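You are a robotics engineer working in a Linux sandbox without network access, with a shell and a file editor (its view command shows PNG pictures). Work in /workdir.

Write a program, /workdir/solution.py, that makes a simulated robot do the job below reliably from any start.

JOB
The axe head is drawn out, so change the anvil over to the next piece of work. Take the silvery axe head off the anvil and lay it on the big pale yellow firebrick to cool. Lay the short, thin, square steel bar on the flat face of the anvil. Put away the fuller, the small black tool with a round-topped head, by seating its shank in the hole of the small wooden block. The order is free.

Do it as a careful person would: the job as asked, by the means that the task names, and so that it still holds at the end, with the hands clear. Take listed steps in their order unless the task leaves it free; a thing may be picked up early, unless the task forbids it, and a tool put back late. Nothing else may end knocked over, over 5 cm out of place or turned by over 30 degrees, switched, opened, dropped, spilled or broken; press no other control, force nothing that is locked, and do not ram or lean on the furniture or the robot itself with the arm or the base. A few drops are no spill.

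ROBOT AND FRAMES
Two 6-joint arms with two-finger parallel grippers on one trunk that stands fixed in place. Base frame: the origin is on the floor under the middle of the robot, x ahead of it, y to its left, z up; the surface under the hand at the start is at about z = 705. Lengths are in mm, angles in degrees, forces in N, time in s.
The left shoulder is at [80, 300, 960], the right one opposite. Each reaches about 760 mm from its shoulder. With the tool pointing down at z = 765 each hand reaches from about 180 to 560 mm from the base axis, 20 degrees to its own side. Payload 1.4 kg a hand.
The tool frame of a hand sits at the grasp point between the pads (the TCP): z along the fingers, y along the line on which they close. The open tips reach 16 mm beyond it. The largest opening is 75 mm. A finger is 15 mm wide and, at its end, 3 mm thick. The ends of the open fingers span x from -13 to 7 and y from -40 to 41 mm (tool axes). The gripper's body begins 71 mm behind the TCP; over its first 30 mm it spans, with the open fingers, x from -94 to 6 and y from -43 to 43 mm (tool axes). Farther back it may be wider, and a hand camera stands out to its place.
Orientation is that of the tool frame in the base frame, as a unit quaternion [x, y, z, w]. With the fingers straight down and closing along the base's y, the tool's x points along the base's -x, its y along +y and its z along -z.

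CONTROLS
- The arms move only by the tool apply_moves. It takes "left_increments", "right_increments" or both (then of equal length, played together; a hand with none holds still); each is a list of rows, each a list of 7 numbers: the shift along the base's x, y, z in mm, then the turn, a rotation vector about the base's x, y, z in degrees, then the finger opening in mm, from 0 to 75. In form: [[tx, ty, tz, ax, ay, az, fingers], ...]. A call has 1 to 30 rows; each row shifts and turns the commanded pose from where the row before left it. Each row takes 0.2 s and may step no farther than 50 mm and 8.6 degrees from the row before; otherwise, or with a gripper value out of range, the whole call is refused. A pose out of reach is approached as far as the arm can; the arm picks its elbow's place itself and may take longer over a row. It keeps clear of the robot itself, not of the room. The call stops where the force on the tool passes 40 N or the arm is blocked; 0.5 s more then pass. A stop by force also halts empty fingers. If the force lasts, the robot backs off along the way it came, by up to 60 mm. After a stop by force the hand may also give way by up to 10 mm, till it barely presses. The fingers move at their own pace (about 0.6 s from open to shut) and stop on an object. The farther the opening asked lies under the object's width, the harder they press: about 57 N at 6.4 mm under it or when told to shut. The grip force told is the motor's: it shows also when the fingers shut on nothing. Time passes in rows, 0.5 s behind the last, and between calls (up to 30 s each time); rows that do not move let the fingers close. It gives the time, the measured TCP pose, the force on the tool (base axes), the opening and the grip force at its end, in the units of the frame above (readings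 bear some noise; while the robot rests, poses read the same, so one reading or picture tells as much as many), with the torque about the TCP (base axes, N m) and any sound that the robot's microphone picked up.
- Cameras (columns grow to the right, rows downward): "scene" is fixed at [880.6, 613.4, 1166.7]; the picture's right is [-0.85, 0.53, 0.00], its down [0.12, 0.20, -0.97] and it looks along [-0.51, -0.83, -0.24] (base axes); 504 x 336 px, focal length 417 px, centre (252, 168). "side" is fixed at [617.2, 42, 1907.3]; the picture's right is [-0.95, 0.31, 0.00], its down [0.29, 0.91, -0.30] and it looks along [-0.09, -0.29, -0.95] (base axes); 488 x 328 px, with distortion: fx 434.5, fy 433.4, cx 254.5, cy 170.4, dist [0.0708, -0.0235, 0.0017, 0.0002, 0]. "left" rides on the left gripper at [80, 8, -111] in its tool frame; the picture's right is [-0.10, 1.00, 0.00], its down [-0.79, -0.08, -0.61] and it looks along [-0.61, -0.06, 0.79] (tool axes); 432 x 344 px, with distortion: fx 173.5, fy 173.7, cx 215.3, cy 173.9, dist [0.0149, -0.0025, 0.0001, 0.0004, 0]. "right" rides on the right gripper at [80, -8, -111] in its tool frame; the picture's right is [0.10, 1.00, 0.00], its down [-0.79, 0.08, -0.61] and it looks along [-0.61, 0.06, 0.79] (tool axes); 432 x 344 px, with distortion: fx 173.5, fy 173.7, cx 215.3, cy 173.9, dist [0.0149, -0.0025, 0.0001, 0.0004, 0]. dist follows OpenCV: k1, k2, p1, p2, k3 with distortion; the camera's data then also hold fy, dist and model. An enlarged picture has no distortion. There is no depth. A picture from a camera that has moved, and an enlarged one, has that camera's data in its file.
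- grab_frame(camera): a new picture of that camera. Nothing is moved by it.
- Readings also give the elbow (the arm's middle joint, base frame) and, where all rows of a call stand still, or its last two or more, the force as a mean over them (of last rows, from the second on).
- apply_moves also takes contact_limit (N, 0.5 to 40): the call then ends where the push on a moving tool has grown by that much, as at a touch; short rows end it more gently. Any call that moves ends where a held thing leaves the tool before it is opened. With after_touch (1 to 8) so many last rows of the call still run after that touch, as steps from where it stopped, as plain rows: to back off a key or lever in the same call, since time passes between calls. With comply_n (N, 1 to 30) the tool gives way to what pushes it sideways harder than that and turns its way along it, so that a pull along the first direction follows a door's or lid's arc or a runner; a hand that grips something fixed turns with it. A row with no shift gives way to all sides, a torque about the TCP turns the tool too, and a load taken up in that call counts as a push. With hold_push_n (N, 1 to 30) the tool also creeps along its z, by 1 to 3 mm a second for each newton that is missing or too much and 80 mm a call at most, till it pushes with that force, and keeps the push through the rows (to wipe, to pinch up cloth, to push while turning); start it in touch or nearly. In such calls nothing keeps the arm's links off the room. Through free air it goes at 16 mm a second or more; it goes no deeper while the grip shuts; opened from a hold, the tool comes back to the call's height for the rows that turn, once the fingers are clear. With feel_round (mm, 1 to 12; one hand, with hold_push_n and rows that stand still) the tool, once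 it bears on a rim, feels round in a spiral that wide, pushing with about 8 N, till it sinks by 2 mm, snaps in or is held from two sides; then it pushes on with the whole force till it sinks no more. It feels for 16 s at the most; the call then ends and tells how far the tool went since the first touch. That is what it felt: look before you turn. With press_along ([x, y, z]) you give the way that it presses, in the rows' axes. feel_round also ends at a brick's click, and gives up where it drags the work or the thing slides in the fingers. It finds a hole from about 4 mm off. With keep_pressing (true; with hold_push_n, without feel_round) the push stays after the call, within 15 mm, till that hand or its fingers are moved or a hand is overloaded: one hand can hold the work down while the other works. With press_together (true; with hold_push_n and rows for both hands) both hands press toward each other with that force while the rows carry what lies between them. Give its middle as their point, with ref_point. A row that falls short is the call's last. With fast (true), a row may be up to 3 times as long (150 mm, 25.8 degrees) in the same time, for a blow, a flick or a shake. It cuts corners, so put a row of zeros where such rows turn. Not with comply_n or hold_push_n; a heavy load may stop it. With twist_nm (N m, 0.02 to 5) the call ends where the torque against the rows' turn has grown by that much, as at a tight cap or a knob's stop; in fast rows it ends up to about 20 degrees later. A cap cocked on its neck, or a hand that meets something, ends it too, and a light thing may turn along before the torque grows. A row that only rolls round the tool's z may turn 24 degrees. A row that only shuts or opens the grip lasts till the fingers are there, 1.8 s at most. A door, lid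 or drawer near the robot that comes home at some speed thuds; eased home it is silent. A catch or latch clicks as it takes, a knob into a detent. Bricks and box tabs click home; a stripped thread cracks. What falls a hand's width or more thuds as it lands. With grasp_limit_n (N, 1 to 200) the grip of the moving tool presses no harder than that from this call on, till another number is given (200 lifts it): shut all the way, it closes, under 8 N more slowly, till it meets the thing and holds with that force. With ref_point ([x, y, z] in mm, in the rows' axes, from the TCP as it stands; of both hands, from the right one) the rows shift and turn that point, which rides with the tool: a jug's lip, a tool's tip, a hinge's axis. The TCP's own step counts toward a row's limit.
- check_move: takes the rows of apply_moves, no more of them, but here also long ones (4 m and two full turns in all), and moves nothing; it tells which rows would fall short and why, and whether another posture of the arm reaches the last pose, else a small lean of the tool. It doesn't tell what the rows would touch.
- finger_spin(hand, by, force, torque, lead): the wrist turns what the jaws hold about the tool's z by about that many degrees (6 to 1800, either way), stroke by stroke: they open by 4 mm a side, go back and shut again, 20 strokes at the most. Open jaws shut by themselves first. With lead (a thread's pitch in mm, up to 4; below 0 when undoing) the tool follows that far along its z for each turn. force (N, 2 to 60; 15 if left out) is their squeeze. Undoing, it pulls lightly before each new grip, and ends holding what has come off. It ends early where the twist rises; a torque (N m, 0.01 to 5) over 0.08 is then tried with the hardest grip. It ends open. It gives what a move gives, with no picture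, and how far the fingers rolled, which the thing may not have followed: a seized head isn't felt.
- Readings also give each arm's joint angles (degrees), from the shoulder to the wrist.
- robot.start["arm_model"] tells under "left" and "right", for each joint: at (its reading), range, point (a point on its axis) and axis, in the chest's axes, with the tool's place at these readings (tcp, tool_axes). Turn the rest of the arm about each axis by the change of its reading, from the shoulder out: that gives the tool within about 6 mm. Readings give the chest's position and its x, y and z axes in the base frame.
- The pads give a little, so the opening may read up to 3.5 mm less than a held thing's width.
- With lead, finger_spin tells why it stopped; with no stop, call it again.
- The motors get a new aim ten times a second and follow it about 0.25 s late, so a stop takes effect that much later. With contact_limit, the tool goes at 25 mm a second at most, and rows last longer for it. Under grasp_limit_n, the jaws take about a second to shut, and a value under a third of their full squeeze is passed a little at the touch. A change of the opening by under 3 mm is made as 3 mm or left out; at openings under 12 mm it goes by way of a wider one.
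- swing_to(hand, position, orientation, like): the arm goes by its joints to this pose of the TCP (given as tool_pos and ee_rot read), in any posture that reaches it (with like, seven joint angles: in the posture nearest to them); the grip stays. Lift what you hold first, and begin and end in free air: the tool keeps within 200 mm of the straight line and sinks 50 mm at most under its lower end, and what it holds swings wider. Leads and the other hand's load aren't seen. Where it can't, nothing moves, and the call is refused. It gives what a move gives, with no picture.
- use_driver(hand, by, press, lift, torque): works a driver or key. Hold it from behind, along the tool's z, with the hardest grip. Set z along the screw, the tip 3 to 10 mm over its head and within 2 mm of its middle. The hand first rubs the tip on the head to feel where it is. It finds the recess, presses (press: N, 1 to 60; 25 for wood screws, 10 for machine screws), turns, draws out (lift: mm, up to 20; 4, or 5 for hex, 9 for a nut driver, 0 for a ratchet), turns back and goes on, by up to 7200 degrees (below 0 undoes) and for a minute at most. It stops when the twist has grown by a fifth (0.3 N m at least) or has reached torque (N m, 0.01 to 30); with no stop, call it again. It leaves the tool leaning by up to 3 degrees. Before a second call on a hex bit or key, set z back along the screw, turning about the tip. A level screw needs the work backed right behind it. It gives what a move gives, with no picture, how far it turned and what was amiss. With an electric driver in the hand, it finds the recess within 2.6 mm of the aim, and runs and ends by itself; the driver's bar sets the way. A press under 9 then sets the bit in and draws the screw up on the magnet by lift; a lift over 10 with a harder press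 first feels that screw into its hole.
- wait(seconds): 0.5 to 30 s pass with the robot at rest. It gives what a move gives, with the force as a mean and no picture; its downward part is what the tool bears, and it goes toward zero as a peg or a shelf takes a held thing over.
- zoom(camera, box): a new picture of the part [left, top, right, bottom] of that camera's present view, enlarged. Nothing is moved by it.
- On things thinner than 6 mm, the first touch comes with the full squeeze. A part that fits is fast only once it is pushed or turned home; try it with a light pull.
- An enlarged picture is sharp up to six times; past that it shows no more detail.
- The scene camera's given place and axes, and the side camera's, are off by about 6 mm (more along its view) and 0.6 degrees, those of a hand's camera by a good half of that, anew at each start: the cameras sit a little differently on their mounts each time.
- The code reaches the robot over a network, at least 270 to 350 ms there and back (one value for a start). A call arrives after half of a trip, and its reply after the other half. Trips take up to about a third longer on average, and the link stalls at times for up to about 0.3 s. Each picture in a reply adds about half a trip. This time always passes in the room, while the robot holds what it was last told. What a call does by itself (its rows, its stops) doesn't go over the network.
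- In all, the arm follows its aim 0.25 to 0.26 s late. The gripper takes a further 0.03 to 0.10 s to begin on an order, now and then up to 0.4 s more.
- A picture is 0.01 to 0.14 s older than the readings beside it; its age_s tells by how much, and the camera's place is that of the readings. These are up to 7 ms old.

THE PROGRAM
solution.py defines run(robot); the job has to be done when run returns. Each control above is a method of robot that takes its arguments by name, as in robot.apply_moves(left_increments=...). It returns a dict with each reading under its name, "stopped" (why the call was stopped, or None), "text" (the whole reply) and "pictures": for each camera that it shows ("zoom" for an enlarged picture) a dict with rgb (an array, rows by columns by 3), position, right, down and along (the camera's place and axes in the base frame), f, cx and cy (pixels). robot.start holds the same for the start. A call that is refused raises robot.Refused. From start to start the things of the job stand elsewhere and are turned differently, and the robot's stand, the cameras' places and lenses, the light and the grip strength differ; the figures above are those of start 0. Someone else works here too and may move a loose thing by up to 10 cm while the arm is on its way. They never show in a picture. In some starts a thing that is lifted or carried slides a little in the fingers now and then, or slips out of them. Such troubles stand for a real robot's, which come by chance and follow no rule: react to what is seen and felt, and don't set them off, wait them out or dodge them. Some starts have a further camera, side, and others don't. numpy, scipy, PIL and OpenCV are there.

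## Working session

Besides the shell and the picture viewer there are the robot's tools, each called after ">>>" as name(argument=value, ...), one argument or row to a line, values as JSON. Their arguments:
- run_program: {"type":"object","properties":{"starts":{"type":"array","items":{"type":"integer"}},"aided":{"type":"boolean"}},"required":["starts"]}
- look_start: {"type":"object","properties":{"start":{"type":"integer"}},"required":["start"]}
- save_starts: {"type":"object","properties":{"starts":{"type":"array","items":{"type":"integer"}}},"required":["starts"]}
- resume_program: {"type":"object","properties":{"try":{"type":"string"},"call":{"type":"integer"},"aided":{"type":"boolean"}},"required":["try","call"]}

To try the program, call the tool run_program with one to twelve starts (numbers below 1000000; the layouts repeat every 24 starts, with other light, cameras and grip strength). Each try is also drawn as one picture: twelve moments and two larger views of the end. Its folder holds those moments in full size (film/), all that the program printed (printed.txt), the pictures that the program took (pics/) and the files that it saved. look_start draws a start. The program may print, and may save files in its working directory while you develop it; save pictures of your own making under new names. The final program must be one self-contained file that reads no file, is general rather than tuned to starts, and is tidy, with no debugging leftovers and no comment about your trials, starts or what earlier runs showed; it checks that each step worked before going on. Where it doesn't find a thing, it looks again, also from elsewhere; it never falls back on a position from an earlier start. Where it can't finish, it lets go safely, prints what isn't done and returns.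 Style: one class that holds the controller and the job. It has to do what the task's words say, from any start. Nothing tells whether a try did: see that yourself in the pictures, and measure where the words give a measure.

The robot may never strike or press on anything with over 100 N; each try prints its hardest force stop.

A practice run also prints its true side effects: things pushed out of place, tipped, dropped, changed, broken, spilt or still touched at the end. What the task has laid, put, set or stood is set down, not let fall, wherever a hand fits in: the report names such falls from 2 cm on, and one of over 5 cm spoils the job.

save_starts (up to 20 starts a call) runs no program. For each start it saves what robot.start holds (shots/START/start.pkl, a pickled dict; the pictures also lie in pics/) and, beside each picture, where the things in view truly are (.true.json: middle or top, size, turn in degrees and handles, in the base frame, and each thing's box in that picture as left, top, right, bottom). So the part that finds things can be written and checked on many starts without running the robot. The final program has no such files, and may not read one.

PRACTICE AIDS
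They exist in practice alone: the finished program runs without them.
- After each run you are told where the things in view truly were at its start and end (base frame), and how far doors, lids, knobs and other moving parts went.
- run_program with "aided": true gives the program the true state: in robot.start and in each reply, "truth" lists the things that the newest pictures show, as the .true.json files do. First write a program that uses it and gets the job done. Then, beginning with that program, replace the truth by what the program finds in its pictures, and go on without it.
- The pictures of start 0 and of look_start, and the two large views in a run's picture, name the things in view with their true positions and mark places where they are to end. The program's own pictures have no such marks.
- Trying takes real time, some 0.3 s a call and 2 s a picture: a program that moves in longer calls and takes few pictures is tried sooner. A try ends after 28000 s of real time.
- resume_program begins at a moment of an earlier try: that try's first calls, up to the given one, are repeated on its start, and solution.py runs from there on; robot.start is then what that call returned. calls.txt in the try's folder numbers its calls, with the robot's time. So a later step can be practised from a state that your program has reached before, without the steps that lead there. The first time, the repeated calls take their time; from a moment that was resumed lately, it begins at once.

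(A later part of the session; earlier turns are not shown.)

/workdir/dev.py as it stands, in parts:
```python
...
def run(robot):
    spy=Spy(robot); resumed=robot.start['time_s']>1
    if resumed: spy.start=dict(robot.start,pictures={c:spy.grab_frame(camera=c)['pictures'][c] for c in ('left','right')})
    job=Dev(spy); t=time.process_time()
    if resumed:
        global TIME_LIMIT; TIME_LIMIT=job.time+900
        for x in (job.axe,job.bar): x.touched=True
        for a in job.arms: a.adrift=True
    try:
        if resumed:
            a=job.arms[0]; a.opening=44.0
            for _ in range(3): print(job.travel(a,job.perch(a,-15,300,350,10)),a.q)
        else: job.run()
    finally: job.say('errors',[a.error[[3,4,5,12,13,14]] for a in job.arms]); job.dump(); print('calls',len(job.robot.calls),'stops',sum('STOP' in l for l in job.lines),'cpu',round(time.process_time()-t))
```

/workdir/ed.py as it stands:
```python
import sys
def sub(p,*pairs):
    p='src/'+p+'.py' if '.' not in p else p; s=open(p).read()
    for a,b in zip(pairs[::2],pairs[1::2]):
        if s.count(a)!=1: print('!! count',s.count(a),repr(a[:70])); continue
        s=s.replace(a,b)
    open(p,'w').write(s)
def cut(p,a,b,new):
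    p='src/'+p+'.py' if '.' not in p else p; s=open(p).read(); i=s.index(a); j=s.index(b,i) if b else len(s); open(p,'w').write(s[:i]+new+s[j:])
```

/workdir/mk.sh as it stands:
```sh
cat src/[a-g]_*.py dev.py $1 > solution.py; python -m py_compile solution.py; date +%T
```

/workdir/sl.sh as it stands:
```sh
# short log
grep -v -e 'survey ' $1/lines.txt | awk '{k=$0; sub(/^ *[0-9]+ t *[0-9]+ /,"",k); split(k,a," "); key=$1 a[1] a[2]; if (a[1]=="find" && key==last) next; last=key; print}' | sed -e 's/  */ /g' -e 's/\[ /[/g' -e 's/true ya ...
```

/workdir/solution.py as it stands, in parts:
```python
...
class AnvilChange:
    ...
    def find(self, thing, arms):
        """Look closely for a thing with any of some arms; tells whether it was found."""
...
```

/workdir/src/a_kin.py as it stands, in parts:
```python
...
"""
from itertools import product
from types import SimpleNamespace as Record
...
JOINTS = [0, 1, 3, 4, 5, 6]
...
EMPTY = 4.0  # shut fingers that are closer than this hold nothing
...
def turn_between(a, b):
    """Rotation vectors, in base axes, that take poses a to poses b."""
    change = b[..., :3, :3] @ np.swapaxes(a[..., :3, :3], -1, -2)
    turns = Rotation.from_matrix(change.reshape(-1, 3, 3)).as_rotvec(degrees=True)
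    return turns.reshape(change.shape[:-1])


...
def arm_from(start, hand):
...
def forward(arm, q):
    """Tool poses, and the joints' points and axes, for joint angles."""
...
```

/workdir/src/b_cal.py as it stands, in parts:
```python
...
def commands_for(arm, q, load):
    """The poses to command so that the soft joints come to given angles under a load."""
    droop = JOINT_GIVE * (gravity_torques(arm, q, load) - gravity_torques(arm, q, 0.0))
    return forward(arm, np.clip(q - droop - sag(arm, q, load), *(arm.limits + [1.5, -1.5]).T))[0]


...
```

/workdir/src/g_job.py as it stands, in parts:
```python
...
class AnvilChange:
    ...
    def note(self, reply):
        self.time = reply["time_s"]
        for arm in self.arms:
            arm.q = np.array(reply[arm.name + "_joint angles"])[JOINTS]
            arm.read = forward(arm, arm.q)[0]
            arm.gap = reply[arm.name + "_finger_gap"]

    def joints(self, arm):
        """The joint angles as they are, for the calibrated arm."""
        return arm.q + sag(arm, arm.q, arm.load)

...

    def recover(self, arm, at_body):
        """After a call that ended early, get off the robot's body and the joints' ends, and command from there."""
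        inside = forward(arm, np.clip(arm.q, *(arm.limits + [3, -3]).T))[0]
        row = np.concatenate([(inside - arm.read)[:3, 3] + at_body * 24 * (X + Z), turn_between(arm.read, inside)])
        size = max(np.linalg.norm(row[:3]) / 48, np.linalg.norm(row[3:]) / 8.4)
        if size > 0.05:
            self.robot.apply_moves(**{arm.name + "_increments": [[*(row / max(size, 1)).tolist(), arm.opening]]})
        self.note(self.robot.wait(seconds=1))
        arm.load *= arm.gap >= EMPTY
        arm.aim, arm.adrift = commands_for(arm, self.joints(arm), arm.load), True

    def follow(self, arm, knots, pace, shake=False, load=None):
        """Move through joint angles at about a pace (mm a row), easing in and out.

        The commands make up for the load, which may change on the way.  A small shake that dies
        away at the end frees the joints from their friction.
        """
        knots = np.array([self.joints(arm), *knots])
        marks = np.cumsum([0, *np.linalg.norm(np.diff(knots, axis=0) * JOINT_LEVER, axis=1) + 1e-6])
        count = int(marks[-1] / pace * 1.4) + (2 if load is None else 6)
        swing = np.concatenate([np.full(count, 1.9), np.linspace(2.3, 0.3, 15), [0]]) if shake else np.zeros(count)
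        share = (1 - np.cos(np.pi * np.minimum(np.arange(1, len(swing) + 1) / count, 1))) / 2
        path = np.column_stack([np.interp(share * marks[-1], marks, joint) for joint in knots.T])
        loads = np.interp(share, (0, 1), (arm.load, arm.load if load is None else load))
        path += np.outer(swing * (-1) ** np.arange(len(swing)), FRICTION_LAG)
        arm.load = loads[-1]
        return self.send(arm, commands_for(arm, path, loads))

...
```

```bash
cd /workdir && cat src/a_kin.py > solution.py && cat >> solution.py <<'EOF'
def run(robot):
    arm=arm_from(robot.start,'right')
    def show(w,r):
        t=r['text']; print(w,r['right_joint angles'],r['right_tool_pos'],r['stopped'],t[t.find('out of reach'):][:170] if 'out of reach' in t else ''); return np.array(r['right_joint angles'])[JOINTS]
    q=show('start',robot.start); print(robot.start['arm_model']['right']['range'])
    def row(q,dq,**k):
        a,b=forward(arm,q)[0],forward(arm,q+dq)[0]
        return robot.apply_moves(right_increments=[[*(b-a)[:3,3].tolist(),*turn_between(a,b).tolist(),44]]+[[0]*6+[44]]*2,**k)
    q=show('row 8',row(q,np.array([0,0,0,8.,0,0])))
    if q[3]<-88: q=show('fast 15',row(q,np.array([0,0,0,15.,0,0]),fast=True))
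    if q[3]<-88:
        p=np.clip(q,*(arm.limits+[6,-6]).T); T=forward(arm,p)[0]
        try: q=show('swing',robot.swing_to(hand='right',position=T[:3,3].tolist(),orientation=Rotation.from_matrix(T[:3,:3]).as_quat().tolist(),like=np.insert(p,2,0).tolist()))
        except robot.Refused as e: print('refused',e)
    q=show('up',robot.apply_moves(right_increments=[[0,0,10,0,0,0,44]]*5))
EOF
```

```text
(no output)
```

>>> resume_program(
  try="017_start18",
  call=221,
)

```text
start 18: the program ran to its end; ended at 839 s after 4 calls; force stops 1, the hardest at 40 N; side effects: square bar was dropped, not set down; short square bar was let fall 18 cm into its place; picture: runs/024_start18/film.png
truly, at the start (base frame, mm): axe head forging middle [712.0, -335.0, 926.0], turned -169.0 degrees; yellow firebrick middle [495.0, -141.0, 737.0], turned -135.0 degrees; short square bar middle [580.0, -453.0, 711.0], turned -45.0 degrees; anvil face top [682.0, -331.0, 920.0], turned -79.0 degrees; bottom fuller middle [537.0, 85.0, 740.0], turned -90.0 degrees; hole in the wooden block top [460.0, -389.0, 714.0], turned -135.0 degrees; lid middle [385.0, -470.0, 781.0], turned -135.0 degrees; borax tub middle [385.0, -470.0, 744.0], turned -135.0 degrees; cross-pein hammer middle [665.0, 396.0, 721.0], turned -135.0 degrees; oil tin lid middle [477.0, -598.0, 910.0], turned -135.0 degrees; quench oil tin middle [477.0, -598.0, 800.0], turned -135.0 degrees; ball-pein hammer middle [154.0, -115.0, 717.0], turned -135.0 degrees; forge door middle [166.0, -661.0, 887.0], turned to 0.0 degrees (shut 0.0, open 100.0)
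truly, at the end (base frame, mm): axe head forging middle [490.0, -150.0, 781.0], turned -137.0 degrees; yellow firebrick middle [495.0, -141.0, 737.0], turned -135.0 degrees; short square bar middle [541.0, -343.0, 739.0], turned -131.0 degrees; anvil face top [682.0, -331.0, 920.0], turned -79.0 degrees; bottom fuller middle [537.0, 85.0, 740.0], turned -90.0 degrees; hole in the wooden block top [460.0, -389.0, 714.0], turned -135.0 degrees; lid middle [385.0, -470.0, 781.0], turned -135.0 degrees; borax tub middle [385.0, -470.0, 744.0], turned -135.0 degrees; cross-pein hammer middle [665.0, 396.0, 721.0], turned -135.0 degrees; quench oil tin middle [477.0, -598.0, 800.0], turned -135.0 degrees; oil tin lid middle [477.0, -598.0, 910.0], turned -135.0 degrees; second axe forging middle [861.0, -175.0, 717.0], turned -133.0 degrees; wire brush middle [884.0, -21.0, 725.0], turned -135.0 degrees
truly, parts that move: forge door turns from 0 (shut) to 100 (open) degrees: 0 at the start, 0 to 0 on the way, 0 at the end
start [-1.6, 59.0, 0.0, 131.1, -90.7, 114.9, 111.5] [562.3, -347.2, 820.3] stopped in row 14 (right hand): the force on the tool passed its limit at 40 N (the readings are from after the stop); the commanded pose is now the measured one 
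[[-148.0, 173.0], [-88.0, 118.0], [0.0, 0.0], [2.0, 175.0], [-88.0, 88.0], [2.0, 178.0], [-118.0, 118.0]]
row 8 [-1.6, 59.0, 0.0, 131.1, -90.2, 114.4, 112.1] [562.8, -345.9, 818.8] None out of reach, approached as far as the arm can: row 1 (row 1: joint 4 at its end (1 is at the shoulder); short by 33.0 mm and 8.0 degrees)
right joints allow a turn about
fast 15 [-1.6, 59.0, 0.0, 131.1, -90.2, 114.4, 112.1] [562.8, -345.9, 818.8] None out of reach, approached as far as the arm can: row 1 (row 1: joint 4 at its end (1 is at the shoulder); short by 63.0 mm and 15.0 degrees)
right joints allow a turn abou
swing [-1.6, 58.0, 0.0, 130.8, -86.8, 114.4, 111.8] [564.7, -345.3, 813.9] None 
up [-1.5, 47.5, 0.0, 135.4, -74.9, 114.5, 111.7] [556.7, -344.7, 831.5] None
```

```bash
cd /workdir && python - <<'EOF'
from ed import *
cut('g_job','    def recover(self','    def follow(self','''    def recover(self, arm, at_body):
        """After a call that ended early, get off the robot's body and the joints' ends, and command from there."""
        if at_body:
            self.robot.apply_moves(**{arm.name + "_increments": [[8, 0, 8, 0, 0, 0, arm.opening]] * 3})
        elif (np.clip(arm.q, *arm.limits.T) != arm.q).any():  # no row moves a joint that was pushed past its end
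            inside = np.clip(arm.q, *(arm.limits + [6, -6]).T)
            tool = forward(arm, inside)[0]
            with suppress(self.robot.Refused):
                self.robot.swing_to(hand=arm.name, position=tool[:3, 3].tolist(), like=np.insert(inside, 2, 0).tolist(),
                                    orientation=Rotation.from_matrix(tool[:3, :3]).as_quat().tolist())
        self.note(self.robot.wait(seconds=1))
        arm.load *= arm.gap >= EMPTY
        arm.aim, arm.adrift = commands_for(arm, self.joints(arm), arm.load), True

''')
sub('a_kin','from itertools import product','from contextlib import suppress\nfrom itertools import product')
EOF
sh mk.sh
```

```text
10:31:05
```

>>> resume_program(
  try="017_start18",
  call=221,
)

```text
start 18: the program ran to its end; ended at 873 s after 13 calls; force stops 1, the hardest at 40 N; side effects: square bar was dropped, not set down; short square bar was let fall 18 cm into its place; picture: runs/025_start18/film.png
truly, at the start (base frame, mm): axe head forging middle [712.0, -335.0, 926.0], turned -169.0 degrees; yellow firebrick middle [495.0, -141.0, 737.0], turned -135.0 degrees; short square bar middle [580.0, -453.0, 711.0], turned -45.0 degrees; anvil face top [682.0, -331.0, 920.0], turned -79.0 degrees; bottom fuller middle [537.0, 85.0, 740.0], turned -90.0 degrees; hole in the wooden block top [460.0, -389.0, 714.0], turned -135.0 degrees; lid middle [385.0, -470.0, 781.0], turned -135.0 degrees; borax tub middle [385.0, -470.0, 744.0], turned -135.0 degrees; cross-pein hammer middle [665.0, 396.0, 721.0], turned -135.0 degrees; oil tin lid middle [477.0, -598.0, 910.0], turned -135.0 degrees; quench oil tin middle [477.0, -598.0, 800.0], turned -135.0 degrees; ball-pein hammer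 middle [154.0, -115.0, 717.0], turned -135.0 degrees; forge door middle [166.0, -661.0, 887.0], turned to 0.0 degrees (shut 0.0, open 100.0)
truly, at the end (base frame, mm): axe head forging middle [490.0, -150.0, 781.0], turned -137.0 degrees; yellow firebrick middle [495.0, -141.0, 737.0], turned -135.0 degrees; short square bar middle [541.0, -343.0, 739.0], turned -131.0 degrees; anvil face top [682.0, -331.0, 920.0], turned -79.0 degrees; bottom fuller middle [537.0, 85.0, 740.0], turned -90.0 degrees; hole in the wooden block top [460.0, -389.0, 714.0], turned -135.0 degrees; cross-pein hammer middle [665.0, 396.0, 721.0], turned -135.0 degrees; lid middle [385.0, -470.0, 781.0], turned -135.0 degrees; oil tin lid middle [477.0, -598.0, 910.0], turned -135.0 degrees; borax tub middle [385.0, -470.0, 744.0], turned -135.0 degrees; quench oil tin middle [477.0, -598.0, 800.0], turned -135.0 degrees; forge door middle [166.0, -661.0, 887.0], turned to 0.0 degrees (shut 0.0, open 100.0)
truly, parts that move: forge door turns from 0 (shut) to 100 (open) degrees: 0 at the start, 0 to 0 on the way, 0 at the end
False [ -1.5  58.1 130.8 -87.  114.5 111.6]
True [-14.9   9.7  77.   83.7  90.5   0.3]
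True [-14.9   9.7  77.   83.8  90.5   0.2]
calls 13 stops 0 cpu 0
```

```bash
cd /workdir && python - <<'EOF'
from ed import *
cut('dev.py','    try:\n        if resumed:','    finally','    try: job.run()\n')
EOF
sh mk.sh; tail -12 dev.py
```

```text
10:33:26
        for a in s.arms: a.stations=a.survey=a.thing=None
        pickle.dump(dict(log=s.log,calls=s.robot.calls,arms=s.arms,unknown=s.unknown),open('log.pkl','wb')); open('lines.txt','w').write('\n'.join(s.lines+s.robot.notes)+'\n')
def run(robot):
    spy=Spy(robot); resumed=robot.start['time_s']>1
    if resumed: spy.start=dict(robot.start,pictures={c:spy.grab_frame(camera=c)['pictures'][c] for c in ('left','right')})
    job=Dev(spy); t=time.process_time()
    if resumed:
        global TIME_LIMIT; TIME_LIMIT=job.time+900
        for x in (job.axe,job.bar): x.touched=True
        for a in job.arms: a.adrift=True
    try: job.run()
    finally: job.say('errors',[a.error[[3,4,5,12,13,14]] for a in job.arms]); job.dump(); print('calls',len(job.robot.calls),'stops',sum('STOP' in l for l in job.lines),'cpu',round(time.process_time()-t))
```

>>> run_program(
  starts=[20,21,22,23,24,25],
  aided=true,
)

```text
start 20: the program ran to its end; ended at 657 s after 171 calls; force stops 0; side effects: none; picture: runs/026_start20/film.png
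truly, at the start (base frame, mm): axe head forging middle [712.0, -406.0, 926.0], turned -169.0 degrees; yellow firebrick middle [495.0, -212.0, 737.0], turned -135.0 degrees; short square bar middle [580.0, -523.0, 711.0], turned -45.0 degrees; anvil face top [682.0, -401.0, 920.0], turned -79.0 degrees; bottom fuller middle [537.0, 14.0, 740.0], turned -90.0 degrees; hole in the wooden block top [460.0, -460.0, 714.0], turned -135.0 degrees; forge door middle [166.0, -732.0, 887.0], turned to 0.0 degrees (shut 0.0, open 100.0); lid middle [385.0, -541.0, 781.0], turned -135.0 degrees; cross-pein hammer middle [665.0, 326.0, 721.0], turned -135.0 degrees; borax tub middle [385.0, -541.0, 744.0], turned -135.0 degrees; ball-pein hammer middle [154.0, -186.0, 717.0], turned -135.0 degrees; oil tin lid middle [477.0, -668.0, 910.0], turned -135.0 degrees; quench oil tin middle [477.0, -668.0, 800.0], turned -135.0 degrees
truly, at the end (base frame, mm): axe head forging middle [499.0, -223.0, 781.0], turned -130.0 degrees; yellow firebrick middle [495.0, -212.0, 737.0], turned -135.0 degrees; short square bar middle [677.0, -404.0, 926.0], turned -10.0 degrees; anvil face top [682.0, -401.0, 920.0], turned -79.0 degrees; bottom fuller middle [461.0, -459.0, 749.0], turned -135.0 degrees; hole in the wooden block top [460.0, -460.0, 714.0], turned -135.0 degrees; cross-pein hammer middle [665.0, 326.0, 721.0], turned -135.0 degrees; lid middle [385.0, -541.0, 781.0], turned -135.0 degrees; oil tin lid middle [477.0, -668.0, 910.0], turned -135.0 degrees; borax tub middle [385.0, -541.0, 744.0], turned -135.0 degrees; quench oil tin middle [477.0, -668.0, 800.0], turned -135.0 degrees; forge door middle [166.0, -732.0, 887.0], turned to 0.0 degrees (shut 0.0, open 100.0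)
truly, parts that move: forge door turns from 0 (shut) to 100 (open) degrees: 0 at the start, 0 to 0 on the way, 0 at the end; calliper leg turns from 0 (shut) to 60 (open) degrees: 0 at the start, 0 to 0 on the way, 0 at the end
calls 171 stops 0 cpu 147

start 21: the program ran to its end; ended at 1094 s after 284 calls; force stops 1, the hardest at 40 N; side effects: none; picture: runs/026_start21/film.png
truly, at the start (base frame, mm): axe head forging middle [712.0, -335.0, 926.0], turned -169.0 degrees; yellow firebrick middle [495.0, -141.0, 737.0], turned -135.0 degrees; short square bar middle [580.0, -453.0, 711.0], turned -45.0 degrees; anvil face top [682.0, -331.0, 920.0], turned -79.0 degrees; bottom fuller middle [537.0, 85.0, 740.0], turned -90.0 degrees; hole in the wooden block top [460.0, -389.0, 714.0], turned -135.0 degrees; lid middle [385.0, -470.0, 781.0], turned -135.0 degrees; borax tub middle [385.0, -470.0, 744.0], turned -135.0 degrees; cross-pein hammer middle [665.0, 396.0, 721.0], turned -135.0 degrees; oil tin lid middle [477.0, -598.0, 910.0], turned -135.0 degrees; quench oil tin middle [477.0, -598.0, 800.0], turned -135.0 degrees; ball-pein hammer middle [154.0, -115.0, 717.0], turned -135.0 degrees; forge door middle [166.0, -661.0, 887.0], turned to 0.0 degrees (shut 0.0, open 100.0)
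truly, at the end (base frame, mm): axe head forging middle [489.0, -155.0, 781.0], turned -130.0 degrees; yellow firebrick middle [495.0, -141.0, 737.0], turned -135.0 degrees; short square bar middle [665.0, -335.0, 926.0], turned 1.0 degrees; anvil face top [682.0, -331.0, 920.0], turned -79.0 degrees; bottom fuller middle [461.0, -388.0, 749.0], turned -136.0 degrees; hole in the wooden block top [460.0, -389.0, 714.0], turned -135.0 degrees; cross-pein hammer middle [665.0, 396.0, 721.0], turned -135.0 degrees; lid middle [385.0, -470.0, 781.0], turned -135.0 degrees; oil tin lid middle [477.0, -598.0, 910.0], turned -135.0 degrees; borax tub middle [385.0, -470.0, 744.0], turned -135.0 degrees; quench oil tin middle [477.0, -598.0, 800.0], turned -135.0 degrees; forge door middle [166.0, -661.0, 887.0], turned to 0.0 degrees (shut 0.0, open 100.0)
truly, parts that move: forge door turns from 0 (shut) to 100 (open) degrees: 0 at the start, 0 to 0 on the way, 0 at the end; calliper leg turns from 0 (shut) to 60 (open) degrees: 0 at the start, 0 to 0 on the way, 0 at the end
calls 284 stops 4 cpu 223

start 22: the program ran to its end; ended at 558 s after 148 calls; force stops 0; side effects: none; picture: runs/026_start22/film.png
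truly, at the start (base frame, mm): axe head forging middle [712.0, -335.0, 926.0], turned -169.0 degrees; yellow firebrick middle [495.0, -141.0, 737.0], turned -135.0 degrees; short square bar middle [580.0, -453.0, 711.0], turned -45.0 degrees; anvil face top [682.0, -331.0, 920.0], turned -79.0 degrees; bottom fuller middle [537.0, 85.0, 740.0], turned -90.0 degrees; hole in the wooden block top [460.0, -389.0, 714.0], turned -135.0 degrees; lid middle [385.0, -470.0, 781.0], turned -135.0 degrees; borax tub middle [385.0, -470.0, 744.0], turned -135.0 degrees; cross-pein hammer middle [665.0, 396.0, 721.0], turned -135.0 degrees; oil tin lid middle [477.0, -598.0, 910.0], turned -135.0 degrees; quench oil tin middle [477.0, -598.0, 800.0], turned -135.0 degrees; ball-pein hammer middle [154.0, -115.0, 717.0], turned -135.0 degrees; forge door middle [166.0, -661.0, 887.0], turned to 0.0 degrees (shut 0.0, open 100.0)
truly, at the end (base frame, mm): axe head forging middle [489.0, -151.0, 781.0], turned -137.0 degrees; yellow firebrick middle [495.0, -141.0, 737.0], turned -135.0 degrees; short square bar middle [680.0, -337.0, 926.0], turned -8.0 degrees; anvil face top [682.0, -331.0, 920.0], turned -79.0 degrees; bottom fuller middle [461.0, -389.0, 749.0], turned -135.0 degrees; hole in the wooden block top [460.0, -389.0, 714.0], turned -135.0 degrees; cross-pein hammer middle [665.0, 396.0, 721.0], turned -135.0 degrees; lid middle [385.0, -470.0, 781.0], turned -135.0 degrees; oil tin lid middle [477.0, -598.0, 910.0], turned -135.0 degrees; borax tub middle [385.0, -470.0, 744.0], turned -135.0 degrees; quench oil tin middle [477.0, -598.0, 800.0], turned -135.0 degrees; forge door middle [166.0, -661.0, 887.0], turned to 0.0 degrees (shut 0.0, open 100.0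)
truly, parts that move: forge door turns from 0 (shut) to 100 (open) degrees: 0 at the start, 0 to 0 on the way, 0 at the end; calliper leg turns from 0 (shut) to 60 (open) degrees: 0 at the start, 0 to 0 on the way, 0 at the end
calls 148 stops 0 cpu 148

start 23: the program ran to its end; ended at 543 s after 141 calls; force stops 0; side effects: none; picture: runs/026_start23/film.png
truly, at the start (base frame, mm): axe head forging middle [712.0, -335.0, 926.0], turned -169.0 degrees; yellow firebrick middle [495.0, -141.0, 737.0], turned -135.0 degrees; short square bar middle [580.0, -453.0, 711.0], turned -45.0 degrees; anvil face top [682.0, -331.0, 920.0], turned -79.0 degrees; bottom fuller middle [537.0, 85.0, 740.0], turned -90.0 degrees; hole in the wooden block top [460.0, -389.0, 714.0], turned -135.0 degrees; lid middle [385.0, -470.0, 781.0], turned -135.0 degrees; borax tub middle [385.0, -470.0, 744.0], turned -135.0 degrees; cross-pein hammer middle [665.0, 396.0, 721.0], turned -135.0 degrees; oil tin lid middle [477.0, -598.0, 910.0], turned -135.0 degrees; quench oil tin middle [477.0, -598.0, 800.0], turned -135.0 degrees; ball-pein hammer middle [154.0, -115.0, 717.0], turned -135.0 degrees; forge door middle [166.0, -661.0, 887.0], turned to 0.0 degrees (shut 0.0, open 100.0)
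truly, at the end (base frame, mm): axe head forging middle [489.0, -156.0, 781.0], turned -136.0 degrees; yellow firebrick middle [495.0, -141.0, 737.0], turned -135.0 degrees; short square bar middle [673.0, -332.0, 926.0], turned 1.0 degrees; anvil face top [682.0, -331.0, 920.0], turned -79.0 degrees; bottom fuller middle [459.0, -388.0, 749.0], turned -134.0 degrees; hole in the wooden block top [460.0, -389.0, 714.0], turned -135.0 degrees; cross-pein hammer middle [665.0, 396.0, 721.0], turned -135.0 degrees; lid middle [385.0, -470.0, 781.0], turned -135.0 degrees; oil tin lid middle [477.0, -598.0, 910.0], turned -135.0 degrees; borax tub middle [385.0, -470.0, 744.0], turned -135.0 degrees; quench oil tin middle [477.0, -598.0, 800.0], turned -135.0 degrees; forge door middle [166.0, -661.0, 887.0], turned to 0.0 degrees (shut 0.0, open 100.0)
truly, parts that move: forge door turns from 0 (shut) to 100 (open) degrees: 0 at the start, 0 to 0 on the way, 0 at the end; calliper leg turns from 0 (shut) to 60 (open) degrees: 0 at the start, 0 to 0 on the way, 0 at the end
calls 141 stops 0 cpu 138

start 24: the program ran to its end; ended at 636 s after 173 calls; force stops 0; side effects: none; picture: runs/026_start24/film.png
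truly, at the start (base frame, mm): axe head forging middle [712.0, -406.0, 926.0], turned -169.0 degrees; yellow firebrick middle [495.0, -212.0, 737.0], turned -135.0 degrees; short square bar middle [580.0, -523.0, 711.0], turned -45.0 degrees; anvil face top [682.0, -401.0, 920.0], turned -79.0 degrees; bottom fuller middle [537.0, 14.0, 740.0], turned -90.0 degrees; hole in the wooden block top [460.0, -460.0, 714.0], turned -135.0 degrees; forge door middle [166.0, -732.0, 887.0], turned to 0.0 degrees (shut 0.0, open 100.0); cross-pein hammer middle [665.0, 326.0, 721.0], turned -135.0 degrees; lid middle [385.0, -541.0, 781.0], turned -135.0 degrees; borax tub middle [385.0, -541.0, 744.0], turned -135.0 degrees; beeswax tin middle [-99.0, -495.0, 716.0], turned -135.0 degrees; ball-pein hammer middle [154.0, -186.0, 717.0], turned -135.0 degrees; oil tin lid middle [477.0, -668.0, 910.0], turned -135.0 degrees; quench oil tin middle [477.0, -668.0, 800.0], turned -135.0 degrees; wax brush middle [-172.0, -557.0, 711.0], turned -50.0 degrees
truly, at the end (base frame, mm): axe head forging middle [489.0, -225.0, 781.0], turned -134.0 degrees; yellow firebrick middle [495.0, -212.0, 737.0], turned -135.0 degrees; short square bar middle [670.0, -404.0, 926.0], turned -8.0 degrees; anvil face top [682.0, -401.0, 920.0], turned -79.0 degrees; bottom fuller middle [460.0, -460.0, 749.0], turned -135.0 degrees; hole in the wooden block top [460.0, -460.0, 714.0], turned -135.0 degrees; cross-pein hammer middle [665.0, 326.0, 721.0], turned -135.0 degrees; lid middle [385.0, -541.0, 781.0], turned -135.0 degrees; oil tin lid middle [477.0, -668.0, 910.0], turned -135.0 degrees; borax tub middle [385.0, -541.0, 744.0], turned -135.0 degrees; quench oil tin middle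 [477.0, -668.0, 800.0], turned -135.0 degrees; forge door middle [166.0, -732.0, 887.0], turned to 0.0 degrees (shut 0.0, open 100.0)
truly, parts that move: forge door turns from 0 (shut) to 100 (open) degrees: 0 at the start, 0 to 0 on the way, 0 at the end
calls 173 stops 0 cpu 141

start 25: the program ran to its end; ended at 571 s after 152 calls; force stops 0; side effects: none; picture: runs/026_start25/film.png
truly, at the start (base frame, mm): axe head forging middle [712.0, -335.0, 926.0], turned -169.0 degrees; yellow firebrick middle [495.0, -141.0, 737.0], turned -135.0 degrees; short square bar middle [580.0, -453.0, 711.0], turned -45.0 degrees; anvil face top [682.0, -331.0, 920.0], turned -79.0 degrees; bottom fuller middle [537.0, 85.0, 740.0], turned -90.0 degrees; hole in the wooden block top [460.0, -389.0, 714.0], turned -135.0 degrees; lid middle [385.0, -470.0, 781.0], turned -135.0 degrees; borax tub middle [385.0, -470.0, 744.0], turned -135.0 degrees; cross-pein hammer middle [665.0, 396.0, 721.0], turned -135.0 degrees; oil tin lid middle [477.0, -598.0, 910.0], turned -135.0 degrees; quench oil tin middle [477.0, -598.0, 800.0], turned -135.0 degrees; ball-pein hammer middle [154.0, -115.0, 717.0], turned -135.0 degrees; forge door middle [166.0, -661.0, 887.0], turned to 0.0 degrees (shut 0.0, open 100.0)
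truly, at the end (base frame, mm): axe head forging middle [491.0, -150.0, 781.0], turned -134.0 degrees; yellow firebrick middle [495.0, -141.0, 737.0], turned -135.0 degrees; short square bar middle [678.0, -333.0, 926.0], turned -8.0 degrees; anvil face top [682.0, -331.0, 920.0], turned -79.0 degrees; bottom fuller middle [460.0, -388.0, 749.0], turned -134.0 degrees; hole in the wooden block top [460.0, -389.0, 714.0], turned -135.0 degrees; cross-pein hammer middle [665.0, 396.0, 721.0], turned -135.0 degrees; lid middle [385.0, -470.0, 781.0], turned -135.0 degrees; oil tin lid middle [477.0, -598.0, 910.0], turned -135.0 degrees; borax tub middle [385.0, -470.0, 744.0], turned -135.0 degrees; quench oil tin middle [477.0, -598.0, 800.0], turned -135.0 degrees; forge door middle [166.0, -661.0, 887.0], turned to 0.0 degrees (shut 0.0, open 100.0)
truly, parts that move: forge door turns from 0 (shut) to 100 (open) degrees: 0 at the start, 0 to 0 on the way, 0 at the end; calliper leg turns from 0 (shut) to 60 (open) degrees: 0 at the start, 0 to 0 on the way, 0 at the end
calls 152 stops 0 cpu 140
```

```bash
cd /workdir; sh sl.sh runs/026_start21 135 | grep -v -e 'miss False' -e ' goal ' -e lag -e arrive | head -120
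```

```text
 18 t 72 find axe [721.2 -338.5 922.3] y 10 t 0 s 0.88 err [9.2 -3.5 -3.7] T -169 t 0
 18 t 72 plan right axe [735.9 -335.2 935. ] y -163 t 125 s 5.74 ch [0. 0. 0.] [-0. -0. 0.]
 22 t 95 rec axe [719.5 -334.2 924.8] y 11 t 0 s 0.79 err [7.5 0.8 -1.2] T -169 t 0
 26 t 108 rec axe [719.8 -338.1 926.7] y 11 t 0 s 0.59 err [7.8 -3.1 0.7] T -169 t 0
 26 t 108 grasp axe [721. -333.1 927.9] y 11 t 1 s 0.00 gaps [75.0, 75.0]
 30 t 117 held axe [712.2 -334.4 955.6] y 11 t 7 s 0.00 err [2.2 -1.4 -3.4] T -166 t 0 ch [4.3 0.2 0.5] [0.3 6.4 -0.1]
 34 t 134 rec brick [495.9 -138.7 736.3] y 44 t 0 s 0.77 err [0.9 2.3 -0.7] T -135 t 0
 35 t 134 held axe [476.8 -160.7 864.4] y 42 t 2 s 0.00 err [1.8 4.3 -3.6] T -134 t 8 ch [1.1 0.9 1.2] [2.2 0.6 0.2]
 42 t 169 laid axe [490.7 -153. 785.6] y 44 t 6 s 0.00 gaps [30.0, 75.0]
 50 t 191 find brick [495.3 -142.5 735.2] y 44 t 0 s 1.21 err [0.3 -1.5 -1.8] T -135 t 0
 54 t 198 find axe [488.4 -158.1 779.7] y 49 t 6 s 0.61 err [-0.6 -3.1 -1.3] T -130 t 4
 58 t 226 find bar [577.3 -455.4 709.1] y 134 t 0 s 0.83 err [-2.7 -2.4 -1.9] T -45 t 0
 58 t 226 plan right bar [577.3 -455.4 722. ] y 134 t 150 s 8.09 ch [0. -0. -0.] [0. -0. 0.]
 62 t 244 rec bar [577. -455.9 711.6] y 134 t 0 s 0.79 err [-3. -2.9 0.6] T -45 t 0
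 65 t 256 rec bar [574.8 -458.6 711.9] y 134 t 0 s 0.08 err [1.8 77.4 0.9] T -45 t 0
 72 t 274 find bar [570. -539.4 708. ] y 134 t 0 s 0.85 err [-3. -3.4 -3. ] T -45 t 0
 72 t 274 plan right bar [572.3 -538.5 727.1] y 121 t 143 s 16.61 ch [-0. -0. 5.4] [12.8 -2.5 -21.9]
 75 t 294 rec bar [570.6 -542.4 711.3] y 134 t 0 s 1.03 err [-2.4 -6.4 0.3] T -45 t 0
 STOP 77 'stopped in row 9 (right hand): the arm was blocked; the commanded pose is now the measured'
 79 t 303 rec bar [569.9 -542.6 710.8] y 134 t 0 s 0.78 err [-3.1 -6.6 -0.2] T -45 t 0
 81 t 311 grasp bar [572.5 -542.7 709.7] y 134 t 0 s 0.00 gaps [23.8, 75.0]
 draw [0. 72. 0.] 2.7656636422449337
 miss True [-4.2 0.4 -3.9 0.3 0.8 0.1]
 95 t 356 find bar [553.3 -516.7 709.4] y 107 t 0 s 0.94 err [-2.7 -3.7 -1.6] T -72 t 0
 95 t 356 plan right bar [543.7 -477.8 727.1] y 116 t 143 s 16.08 ch [40. -0. 5.4] [13. -0. -0.]
 99 t 378 rec bar [554. -518.1 712.8] y 108 t 0 s 0.59 err [-2. -5.1 1.8] T -72 t 0
 miss True [-4. -0.5 0.4 -0. 0.5 -0.1]
 STOP 101 'stopped in row 13 (right hand): the arm was blocked; the commanded pose is now the measure'
115 t 436 find bar [553.2 -516.3 710. ] y 107 t 0 s 1.01 err [-2.8 -3.3 -1. ] T -72 t 0
115 t 436 plan right bar [555.1 -514.8 727.1] y 137 t 148 s 16.37 ch [-0. -0. 5.4] [12.8 2.5 21.9]
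118 t 454 rec bar [554.8 -518.4 710.8] y 108 t 0 s 0.65 err [-1.2 -5.4 -0.2] T -72 t 0
121 t 466 rec bar [555.3 -518.6 710.3] y 108 t 0 s 1.07 err [-0.7 -5.6 -0.7] T -72 t 0
123 t 474 grasp bar [558.9 -522. 710.6] y 108 t 1 s 0.00 gaps [24.0, 75.0]
 draw [24. 24. 0.] 1.3813254803637154
134 t 506 find bar [563.2 -500. 706.9] y 129 t 0 s 0.90 err [0.2 -4. -4.1] T -51 t 0
134 t 506 plan right bar [540.2 -467.2 727.1] y 133 t 156 s 15.47 ch [40. -0. 5.4] [13. -0. 0.]
137 t 524 rec bar [561. -501.8 710.5] y 128 t 0 s 0.60 err [-2. -5.8 -0.5] T -51 t 0
140 t 535 rec bar [560.3 -502.4 710.4] y 128 t 0 s 0.59 err [-2.7 -6.4 -0.6] T -51 t 0
142 t 543 grasp bar [567.5 -504.5 711. ] y 128 t 1 s 0.00 gaps [24.0, 75.0]
 draw [24. 0. 0.] 1.1784256700319622
 miss True [1.8 2.6 -2.9 0.6 -0.8 1. ]
 STOP 146 'stopped in row 6 (right hand): the arm was blocked (forearm on something outside); the com'
160 t 610 find bar [530.6 -497. 707.6] y 125 t 0 s 0.81 err [-0.4 -4. -3.4] T -54 t 0
160 t 610 plan right bar [508.8 -462.3 727.1] y 150 t 164 s 16.31 ch [40. -0. 5.4] [12.8 2.5 21.9]
163 t 629 rec bar [528.5 -493.7 703.2] y 125 t 0 s 0.67 err [-2.5 -0.7 -7.8] T -54 t 0
166 t 640 rec bar [527.5 -494.3 702.8] y 125 t 0 s 0.47 err [-3.5 -1.3 -8.2] T -54 t 0
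168 t 648 grasp bar [536.7 -495.4 710.1] y 125 t 1 s 0.00 gaps [24.0, 75.0]
 draw [0. 0. 0.] 20.0
178 t 671 find bar [543.6 -488.6 704.8] y 147 t 0 s 0.59 err [0.6 -4.6 -6.2] T -33 t 0
178 t 671 plan right bar [544.9 -486.5 727.1] y 154 t 148 s 14.06 ch [0. -0. 5.4] [13. 0. 0.]
181 t 689 rec bar [537. -488.1 695.9] y 147 t 0 s 0.54 err [-6. -4.1 -15.1] T -33 t 0
184 t 701 rec bar [537.6 -490.6 700.6] y 146 t 0 s 0.41 err [-5.4 -6.6 -10.4] T -33 t 0
 STOP 185 'stopped in row 1 (right hand): the force on the tool passed its limit at 40 N (the reading'
187 t 710 grasp bar [547.7 -490.1 707.5] y 147 t 2 s 0.00 gaps [24.0, 75.0]
 draw [0. 0. 0.] 20.0
 miss True [0.1 -0.6 -4.1 0.2 0.1 -0.4]
200 t 748 find bar [544.8 -488.3 708. ] y 146 t 0 s 0.63 err [-1.2 -3.3 -3. ] T -33 t 0
200 t 748 plan right bar [544.8 -488.3 722. ] y 146 t 155 s 13.80 ch [0. -0. 0.] [-0. -0. 0.]
203 t 767 rec bar [546.4 -489.4 709.1] y 146 t 0 s 0.53 err [0.4 -4.4 -1.9] T -33 t 0
206 t 779 rec bar [546. -489.7 708.9] y 146 t 0 s 0.57 err [0. -4.7 -2.1] T -33 t 0
208 t 786 grasp bar [552.1 -492.4 712.3] y 146 t 2 s 0.00 gaps [24.2, 75.0]
212 t 794 held bar [542. -489. 737.6] y 146 t 1 s 0.00 err [-1. -4. 1.6] T -33 t 0 ch [0.4 -0.2 -1.8] [-0.2 1.9 -0. ]
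 side step [15. 0. 0.]
215 t 808 held bar [671.2 -339.3 1027.8] y 179 t 22 s 0.00 err [5.2 -1.3 0.8] T 0 t 22 ch [-0.4 -0.5 0.4] [0.1 -0.2 0.1]
220 t 833 laid bar [671.5 -339.2 932.4] y 180 t 16 s 0.00 gaps [11.4, 75.0]
229 t 852 find bar [668.1 -338.5 924.2] y 0 t 0 s 0.91 err [3.1 -3.5 -1.8] T 1 t 0
233 t 866 find fuller [541.9 85.9 738.3] y 180 t 0 s 0.87 err [4.9 0.9 -1.7] T -90 t 0
233 t 866 plan right fuller [564.7 85.7 721.9] y 180 t 140 s 7.74 ch [0. 0. 0.] [0. -0. -0.]
236 t 886 rec fuller [543.5 82.5 742.2] y 179 t 0 s 0.90 err [6.5 -2.5 2.2] T -90 t 0
239 t 898 rec fuller [544. 83.2 742.8] y 179 t 0 s 0.70 err [7. -1.8 2.8] T -90 t 0
239 t 898 grasp fuller [543.7 80.6 742.2] y 179 t 0 s 0.00 gaps [75.0, 75.0]
243 t 907 held fuller [546.2 81.4 770.4] y 180 t 1 s 0.00 err [8.2 -2.6 3.4] T -90 t 1 ch [-0.4 0. 0.1] [-0.4 0.6 -0.7]
247 t 928 rec block [458.4 -392.3 726.7] y 45 t 0 s 0.71
248 t 928 held fuller [462.7 -391.4 850.2] y 133 t 1 s 0.00 err [1.7 -4.4 0.2] T -136 t 2 ch [-0.2 0.4 1.1] [1.3 1.1 1. ]
252 t 942 held fuller [452.3 -389.9 798.6] y 135 t 2 s 0.00 err [-0.7 -2.9 1.6] T -134 t 2 ch [1. -1. -2.] [-1.4 -1.9 0.6]
252 t 942 rec block [458.9 -392.5 727.1] y 45 t 0 s 0.73
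 end [-5.6 1.2 14.1]
256 t 959 held fuller [456. -392.5 790.1] y 136 t 1 s 0.00 err [1. -4.5 1.1] T -134 t 0 ch [-1.1 0.2 1.7] [-0.6 0.5 -1.5]
256 t 959 rec block [458.8 -393. 727.4] y 44 t 0 s 0.72
 end [-3.2 -0.2 5.3]
 depth [-0.5 -0. -13.4]
 seated [1.6 -0.4 -25.3]
260 t 983 laid fuller [460.2 -395. 758.5] y 135 t 1 s 0.00 gaps [39.8, 75.0]
267 t1004 find fuller [461.6 -390.2 744.5] y -47 t 0 s 0.64 err [0.6 -2.2 -4.5] T -136 t 0
271 t1029 find brick [495.9 -142.6 735.7] y 44 t 0 s 1.34 err [0.9 -1.6 -1.3] T -135 t 0
275 t1038 find axe [488.6 -158. 779.8] y 49 t 6 s 0.61 err [-0.4 -3. -1.2] T -130 t 4
279 t1064 find bar [667.5 -338.3 924.6] y 0 t 0 s 0.96 err [2.5 -3.3 -1.4] T 1 t 0
283 t1077 find fuller [462.2 -390.5 743.4] y -49 t 0 s 0.60 err [1.2 -2.5 -5.6] T -136 t 0
errors [array([3.8, 1.5, -2.3, 1.2, 1.5, -1.6]), array([0., 0., 0., 0., 0., 0.])]
```

View /workdir/runs/026_start21/film.png

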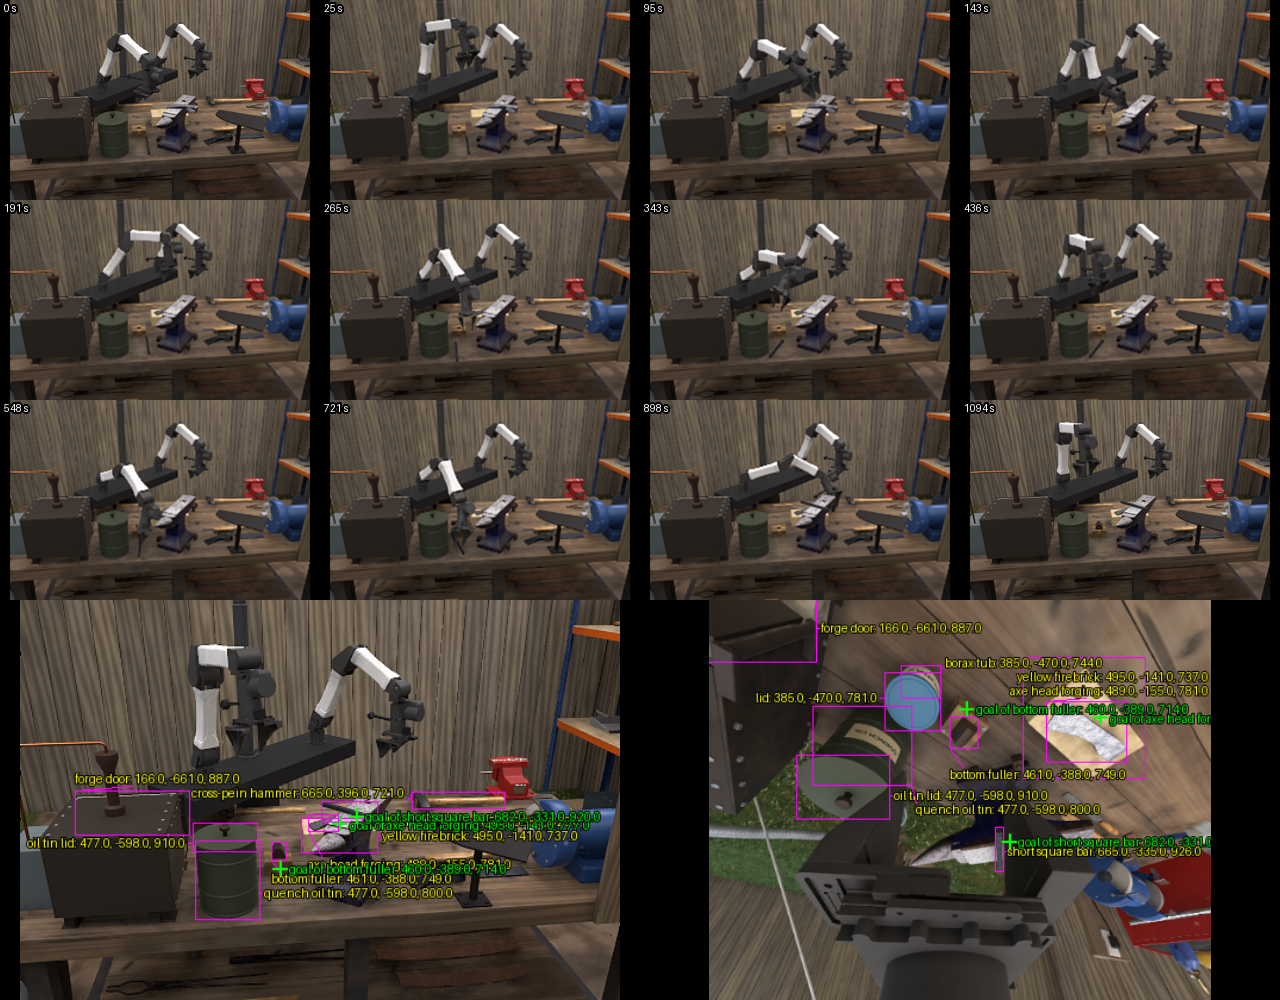

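```bash
cd /workdir && cat g1.py; python g1.py 026_start21 76-88 | cut -c1-220; python g1.py 026_start21 100-102| cut -c1-220; python g1.py 026_start21 123-128| cut -c1-220; python g1.py 026_start21 142-150| cut -c1-220;  python g1.py 026_start21 183-187| cut -c1-220
```

```text
exec(open('lv.py').read().split("if __name__")[0])
d=pickle.load(open(f'runs/{sys.argv[1]}/log.pkl','rb'))
for i,(n,k,r) in enumerate(d['calls'],1):
    if any(a<=i<=b for a,b in [map(int,s.split('-')) for s in sys.argv[2:]]) and 'time_s' in r:
        h=[x[:-11] for x in k if x.endswith('increments')]; h=h[0] if h else last; last=h
        print(i,n[:5],h,len(k.get(h+'_increments',[])),r['time_s'],np.array(r[h+'_tool_pos']),'gap',r[h+'_finger_gap'],'grip',r[h+'_gripper_force'],'F',np.array(r[h+'_contact_force']),(r['stopped'] or '')[:70],r.get('sound',''))
76 apply right 17 298.6 [ 580.3 -534.1  757.5] gap 44.0 grip 0.0 F [0.8 0.7 0.7]  
77 apply right 28 301.1 [ 583.6 -545.3  742.2] gap 44.0 grip 0.0 F [ 3.  -0.9 -0.3] stopped in row 9 (right hand): the arm was blocked; the commanded pose 
78 wait right 0 302.9 [ 583.4 -545.3  742.1] gap 44.0 grip 0.1 F [ 3.6 -1.2  0. ]  
80 apply right 4 305.4 [ 582.5 -544.6  740.8] gap 24.0 grip 0.1 F [ 4.8 -1.7 -0.5]  
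81 apply right 22 310.7 [ 577.5 -550.1  729.5] gap 23.8 grip 0.0 F [ 5.2 -1.9  2.1]  
82 apply right 4 312.6 [ 577.4 -551.7  730. ] gap 11.0 grip 57.1 F [ 6.7 -2.   1.5]  
83 apply right 7 316.1 [ 577.1 -551.8  731.8] gap 11.0 grip 56.8 F [ 5.1 -1.8 -2.4]  
84 apply right 30 323.0 [ 564.9 -518.2  730. ] gap 11.0 grip 57.3 F [ 2.7 -9.1 -2. ]  
85 apply right 3 324.4 [ 564.9 -518.2  730.1] gap 11.0 grip 57.0 F [ 4.1 -8.9 -2.5]  
86 apply right 3 325.8 [ 563.9 -523.1  729.9] gap 11.0 grip 57.1 F [ 3.3 -1.1  0. ]  
87 apply right 4 327.6 [ 558.6 -524.7  731. ] gap 43.8 grip 0.0 F [ 4.6 -1.8  0.6]  
88 apply right 18 332.0 [ 549.6 -489.1  794.1] gap 44.0 grip 0.0 F [-0.6 -1.3 -2.1]  
100 apply right 17 383.3 [ 556.6 -469.3  771.9] gap 44.0 grip 0.1 F [-7.9  2.1  5.5]  
101 apply right 29 386.8 [ 573.5 -486.5  769.9] gap 44.0 grip 0.0 F [ 2.1 -0.9  0. ] stopped in row 13 (right hand): the arm was blocked; the commanded pos 
102 wait right 0 388.6 [ 573.6 -486.6  770. ] gap 44.0 grip 0.1 F [ 1.5 -0.5  0.2]  
123 apply right 21 473.8 [ 563.4 -527.2  730.8] gap 24.0 grip 0.0 F [-1.6  0.2  1.2]  
124 apply right 4 475.6 [ 564.1 -528.   731.4] gap 11.2 grip 56.9 F [-1.7 -0.4  1.6]  
125 apply right 7 479.1 [ 564.2 -528.6  732.9] gap 11.2 grip 57.1 F [ 3.2 -1.  -2.3]  
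126 apply right 27 485.3 [ 575.  -504.7  736.4] gap 11.2 grip 57.3 F [-12.    1.6   1.2]  
127 apply right 3 486.8 [ 573.2 -505.2  733.7] gap 11.2 grip 56.9 F [ 7.  -2.6 -2. ]  
128 apply right 4 488.6 [ 570.6 -504.9  733.3] gap 44.2 grip 0.1 F [-1.8 -0.1 -1.3]  
142 apply right 21 542.9 [ 547.8 -477.7  728. ] gap 24.0 grip 0.1 F [-2.   0.3  3. ]  
143 apply right 4 544.8 [ 547.7 -478.1  728.2] gap 11.2 grip 56.4 F [ 1.1 -0.4  2.9]  
144 apply right 7 548.4 [ 545.5 -477.6  730.3] gap 11.2 grip 56.6 F [-3.   1.2 -1. ]  
145 apply right 30 555.2 [ 521.6 -468.2  745.5] gap 11.2 grip 57.1 F [-20.3   5.    5.3]  
146 apply right 8 557.1 [ 517.1 -470.6  750.4] gap 11.2 grip 57.0 F [ 7.9 -2.  -1. ] stopped in row 6 (right hand): the arm was blocked (forearm on somethi 
147 wait right 0 558.9 [ 517.7 -470.1  749.6] gap 11.2 grip 57.4 F [ 3.4 -1.5  0.2]  
148 apply right 3 560.4 [ 517.7 -470.1  749.6] gap 11.2 grip 58.0 F [ 3.1 -1.1  0.1]  
149 apply right 4 562.3 [ 517.8 -469.7  749.4] gap 44.2 grip 0.1 F [ 5.5 -1.4  1.1]  
150 apply right 22 567.5 [ 528.1 -448.7  831.6] gap 44.2 grip 0.1 F [-2.9 -0.5  0.1]  
183 apply right 30 701.3 [ 545.1 -490.3  732.3] gap 44.0 grip 0.0 F [-2.9  3.6  8.2]  
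185 apply right 4 702.9 [ 547.8 -489.1  732.7] gap 30.0 grip 0.1 F [ 1.8  0.2 -0.3] stopped in row 1 (right hand): the force on the tool passed its limit  
186 wait right 0 704.8 [ 547.9 -489.1  732.7] gap 30.2 grip 0.0 F [0.7 0.5 0.4]  
187 apply right 24 710.5 [ 551.9 -494.   730.1] gap 24.0 grip 0.1 F [-2.7  2.3  9.8]  
```

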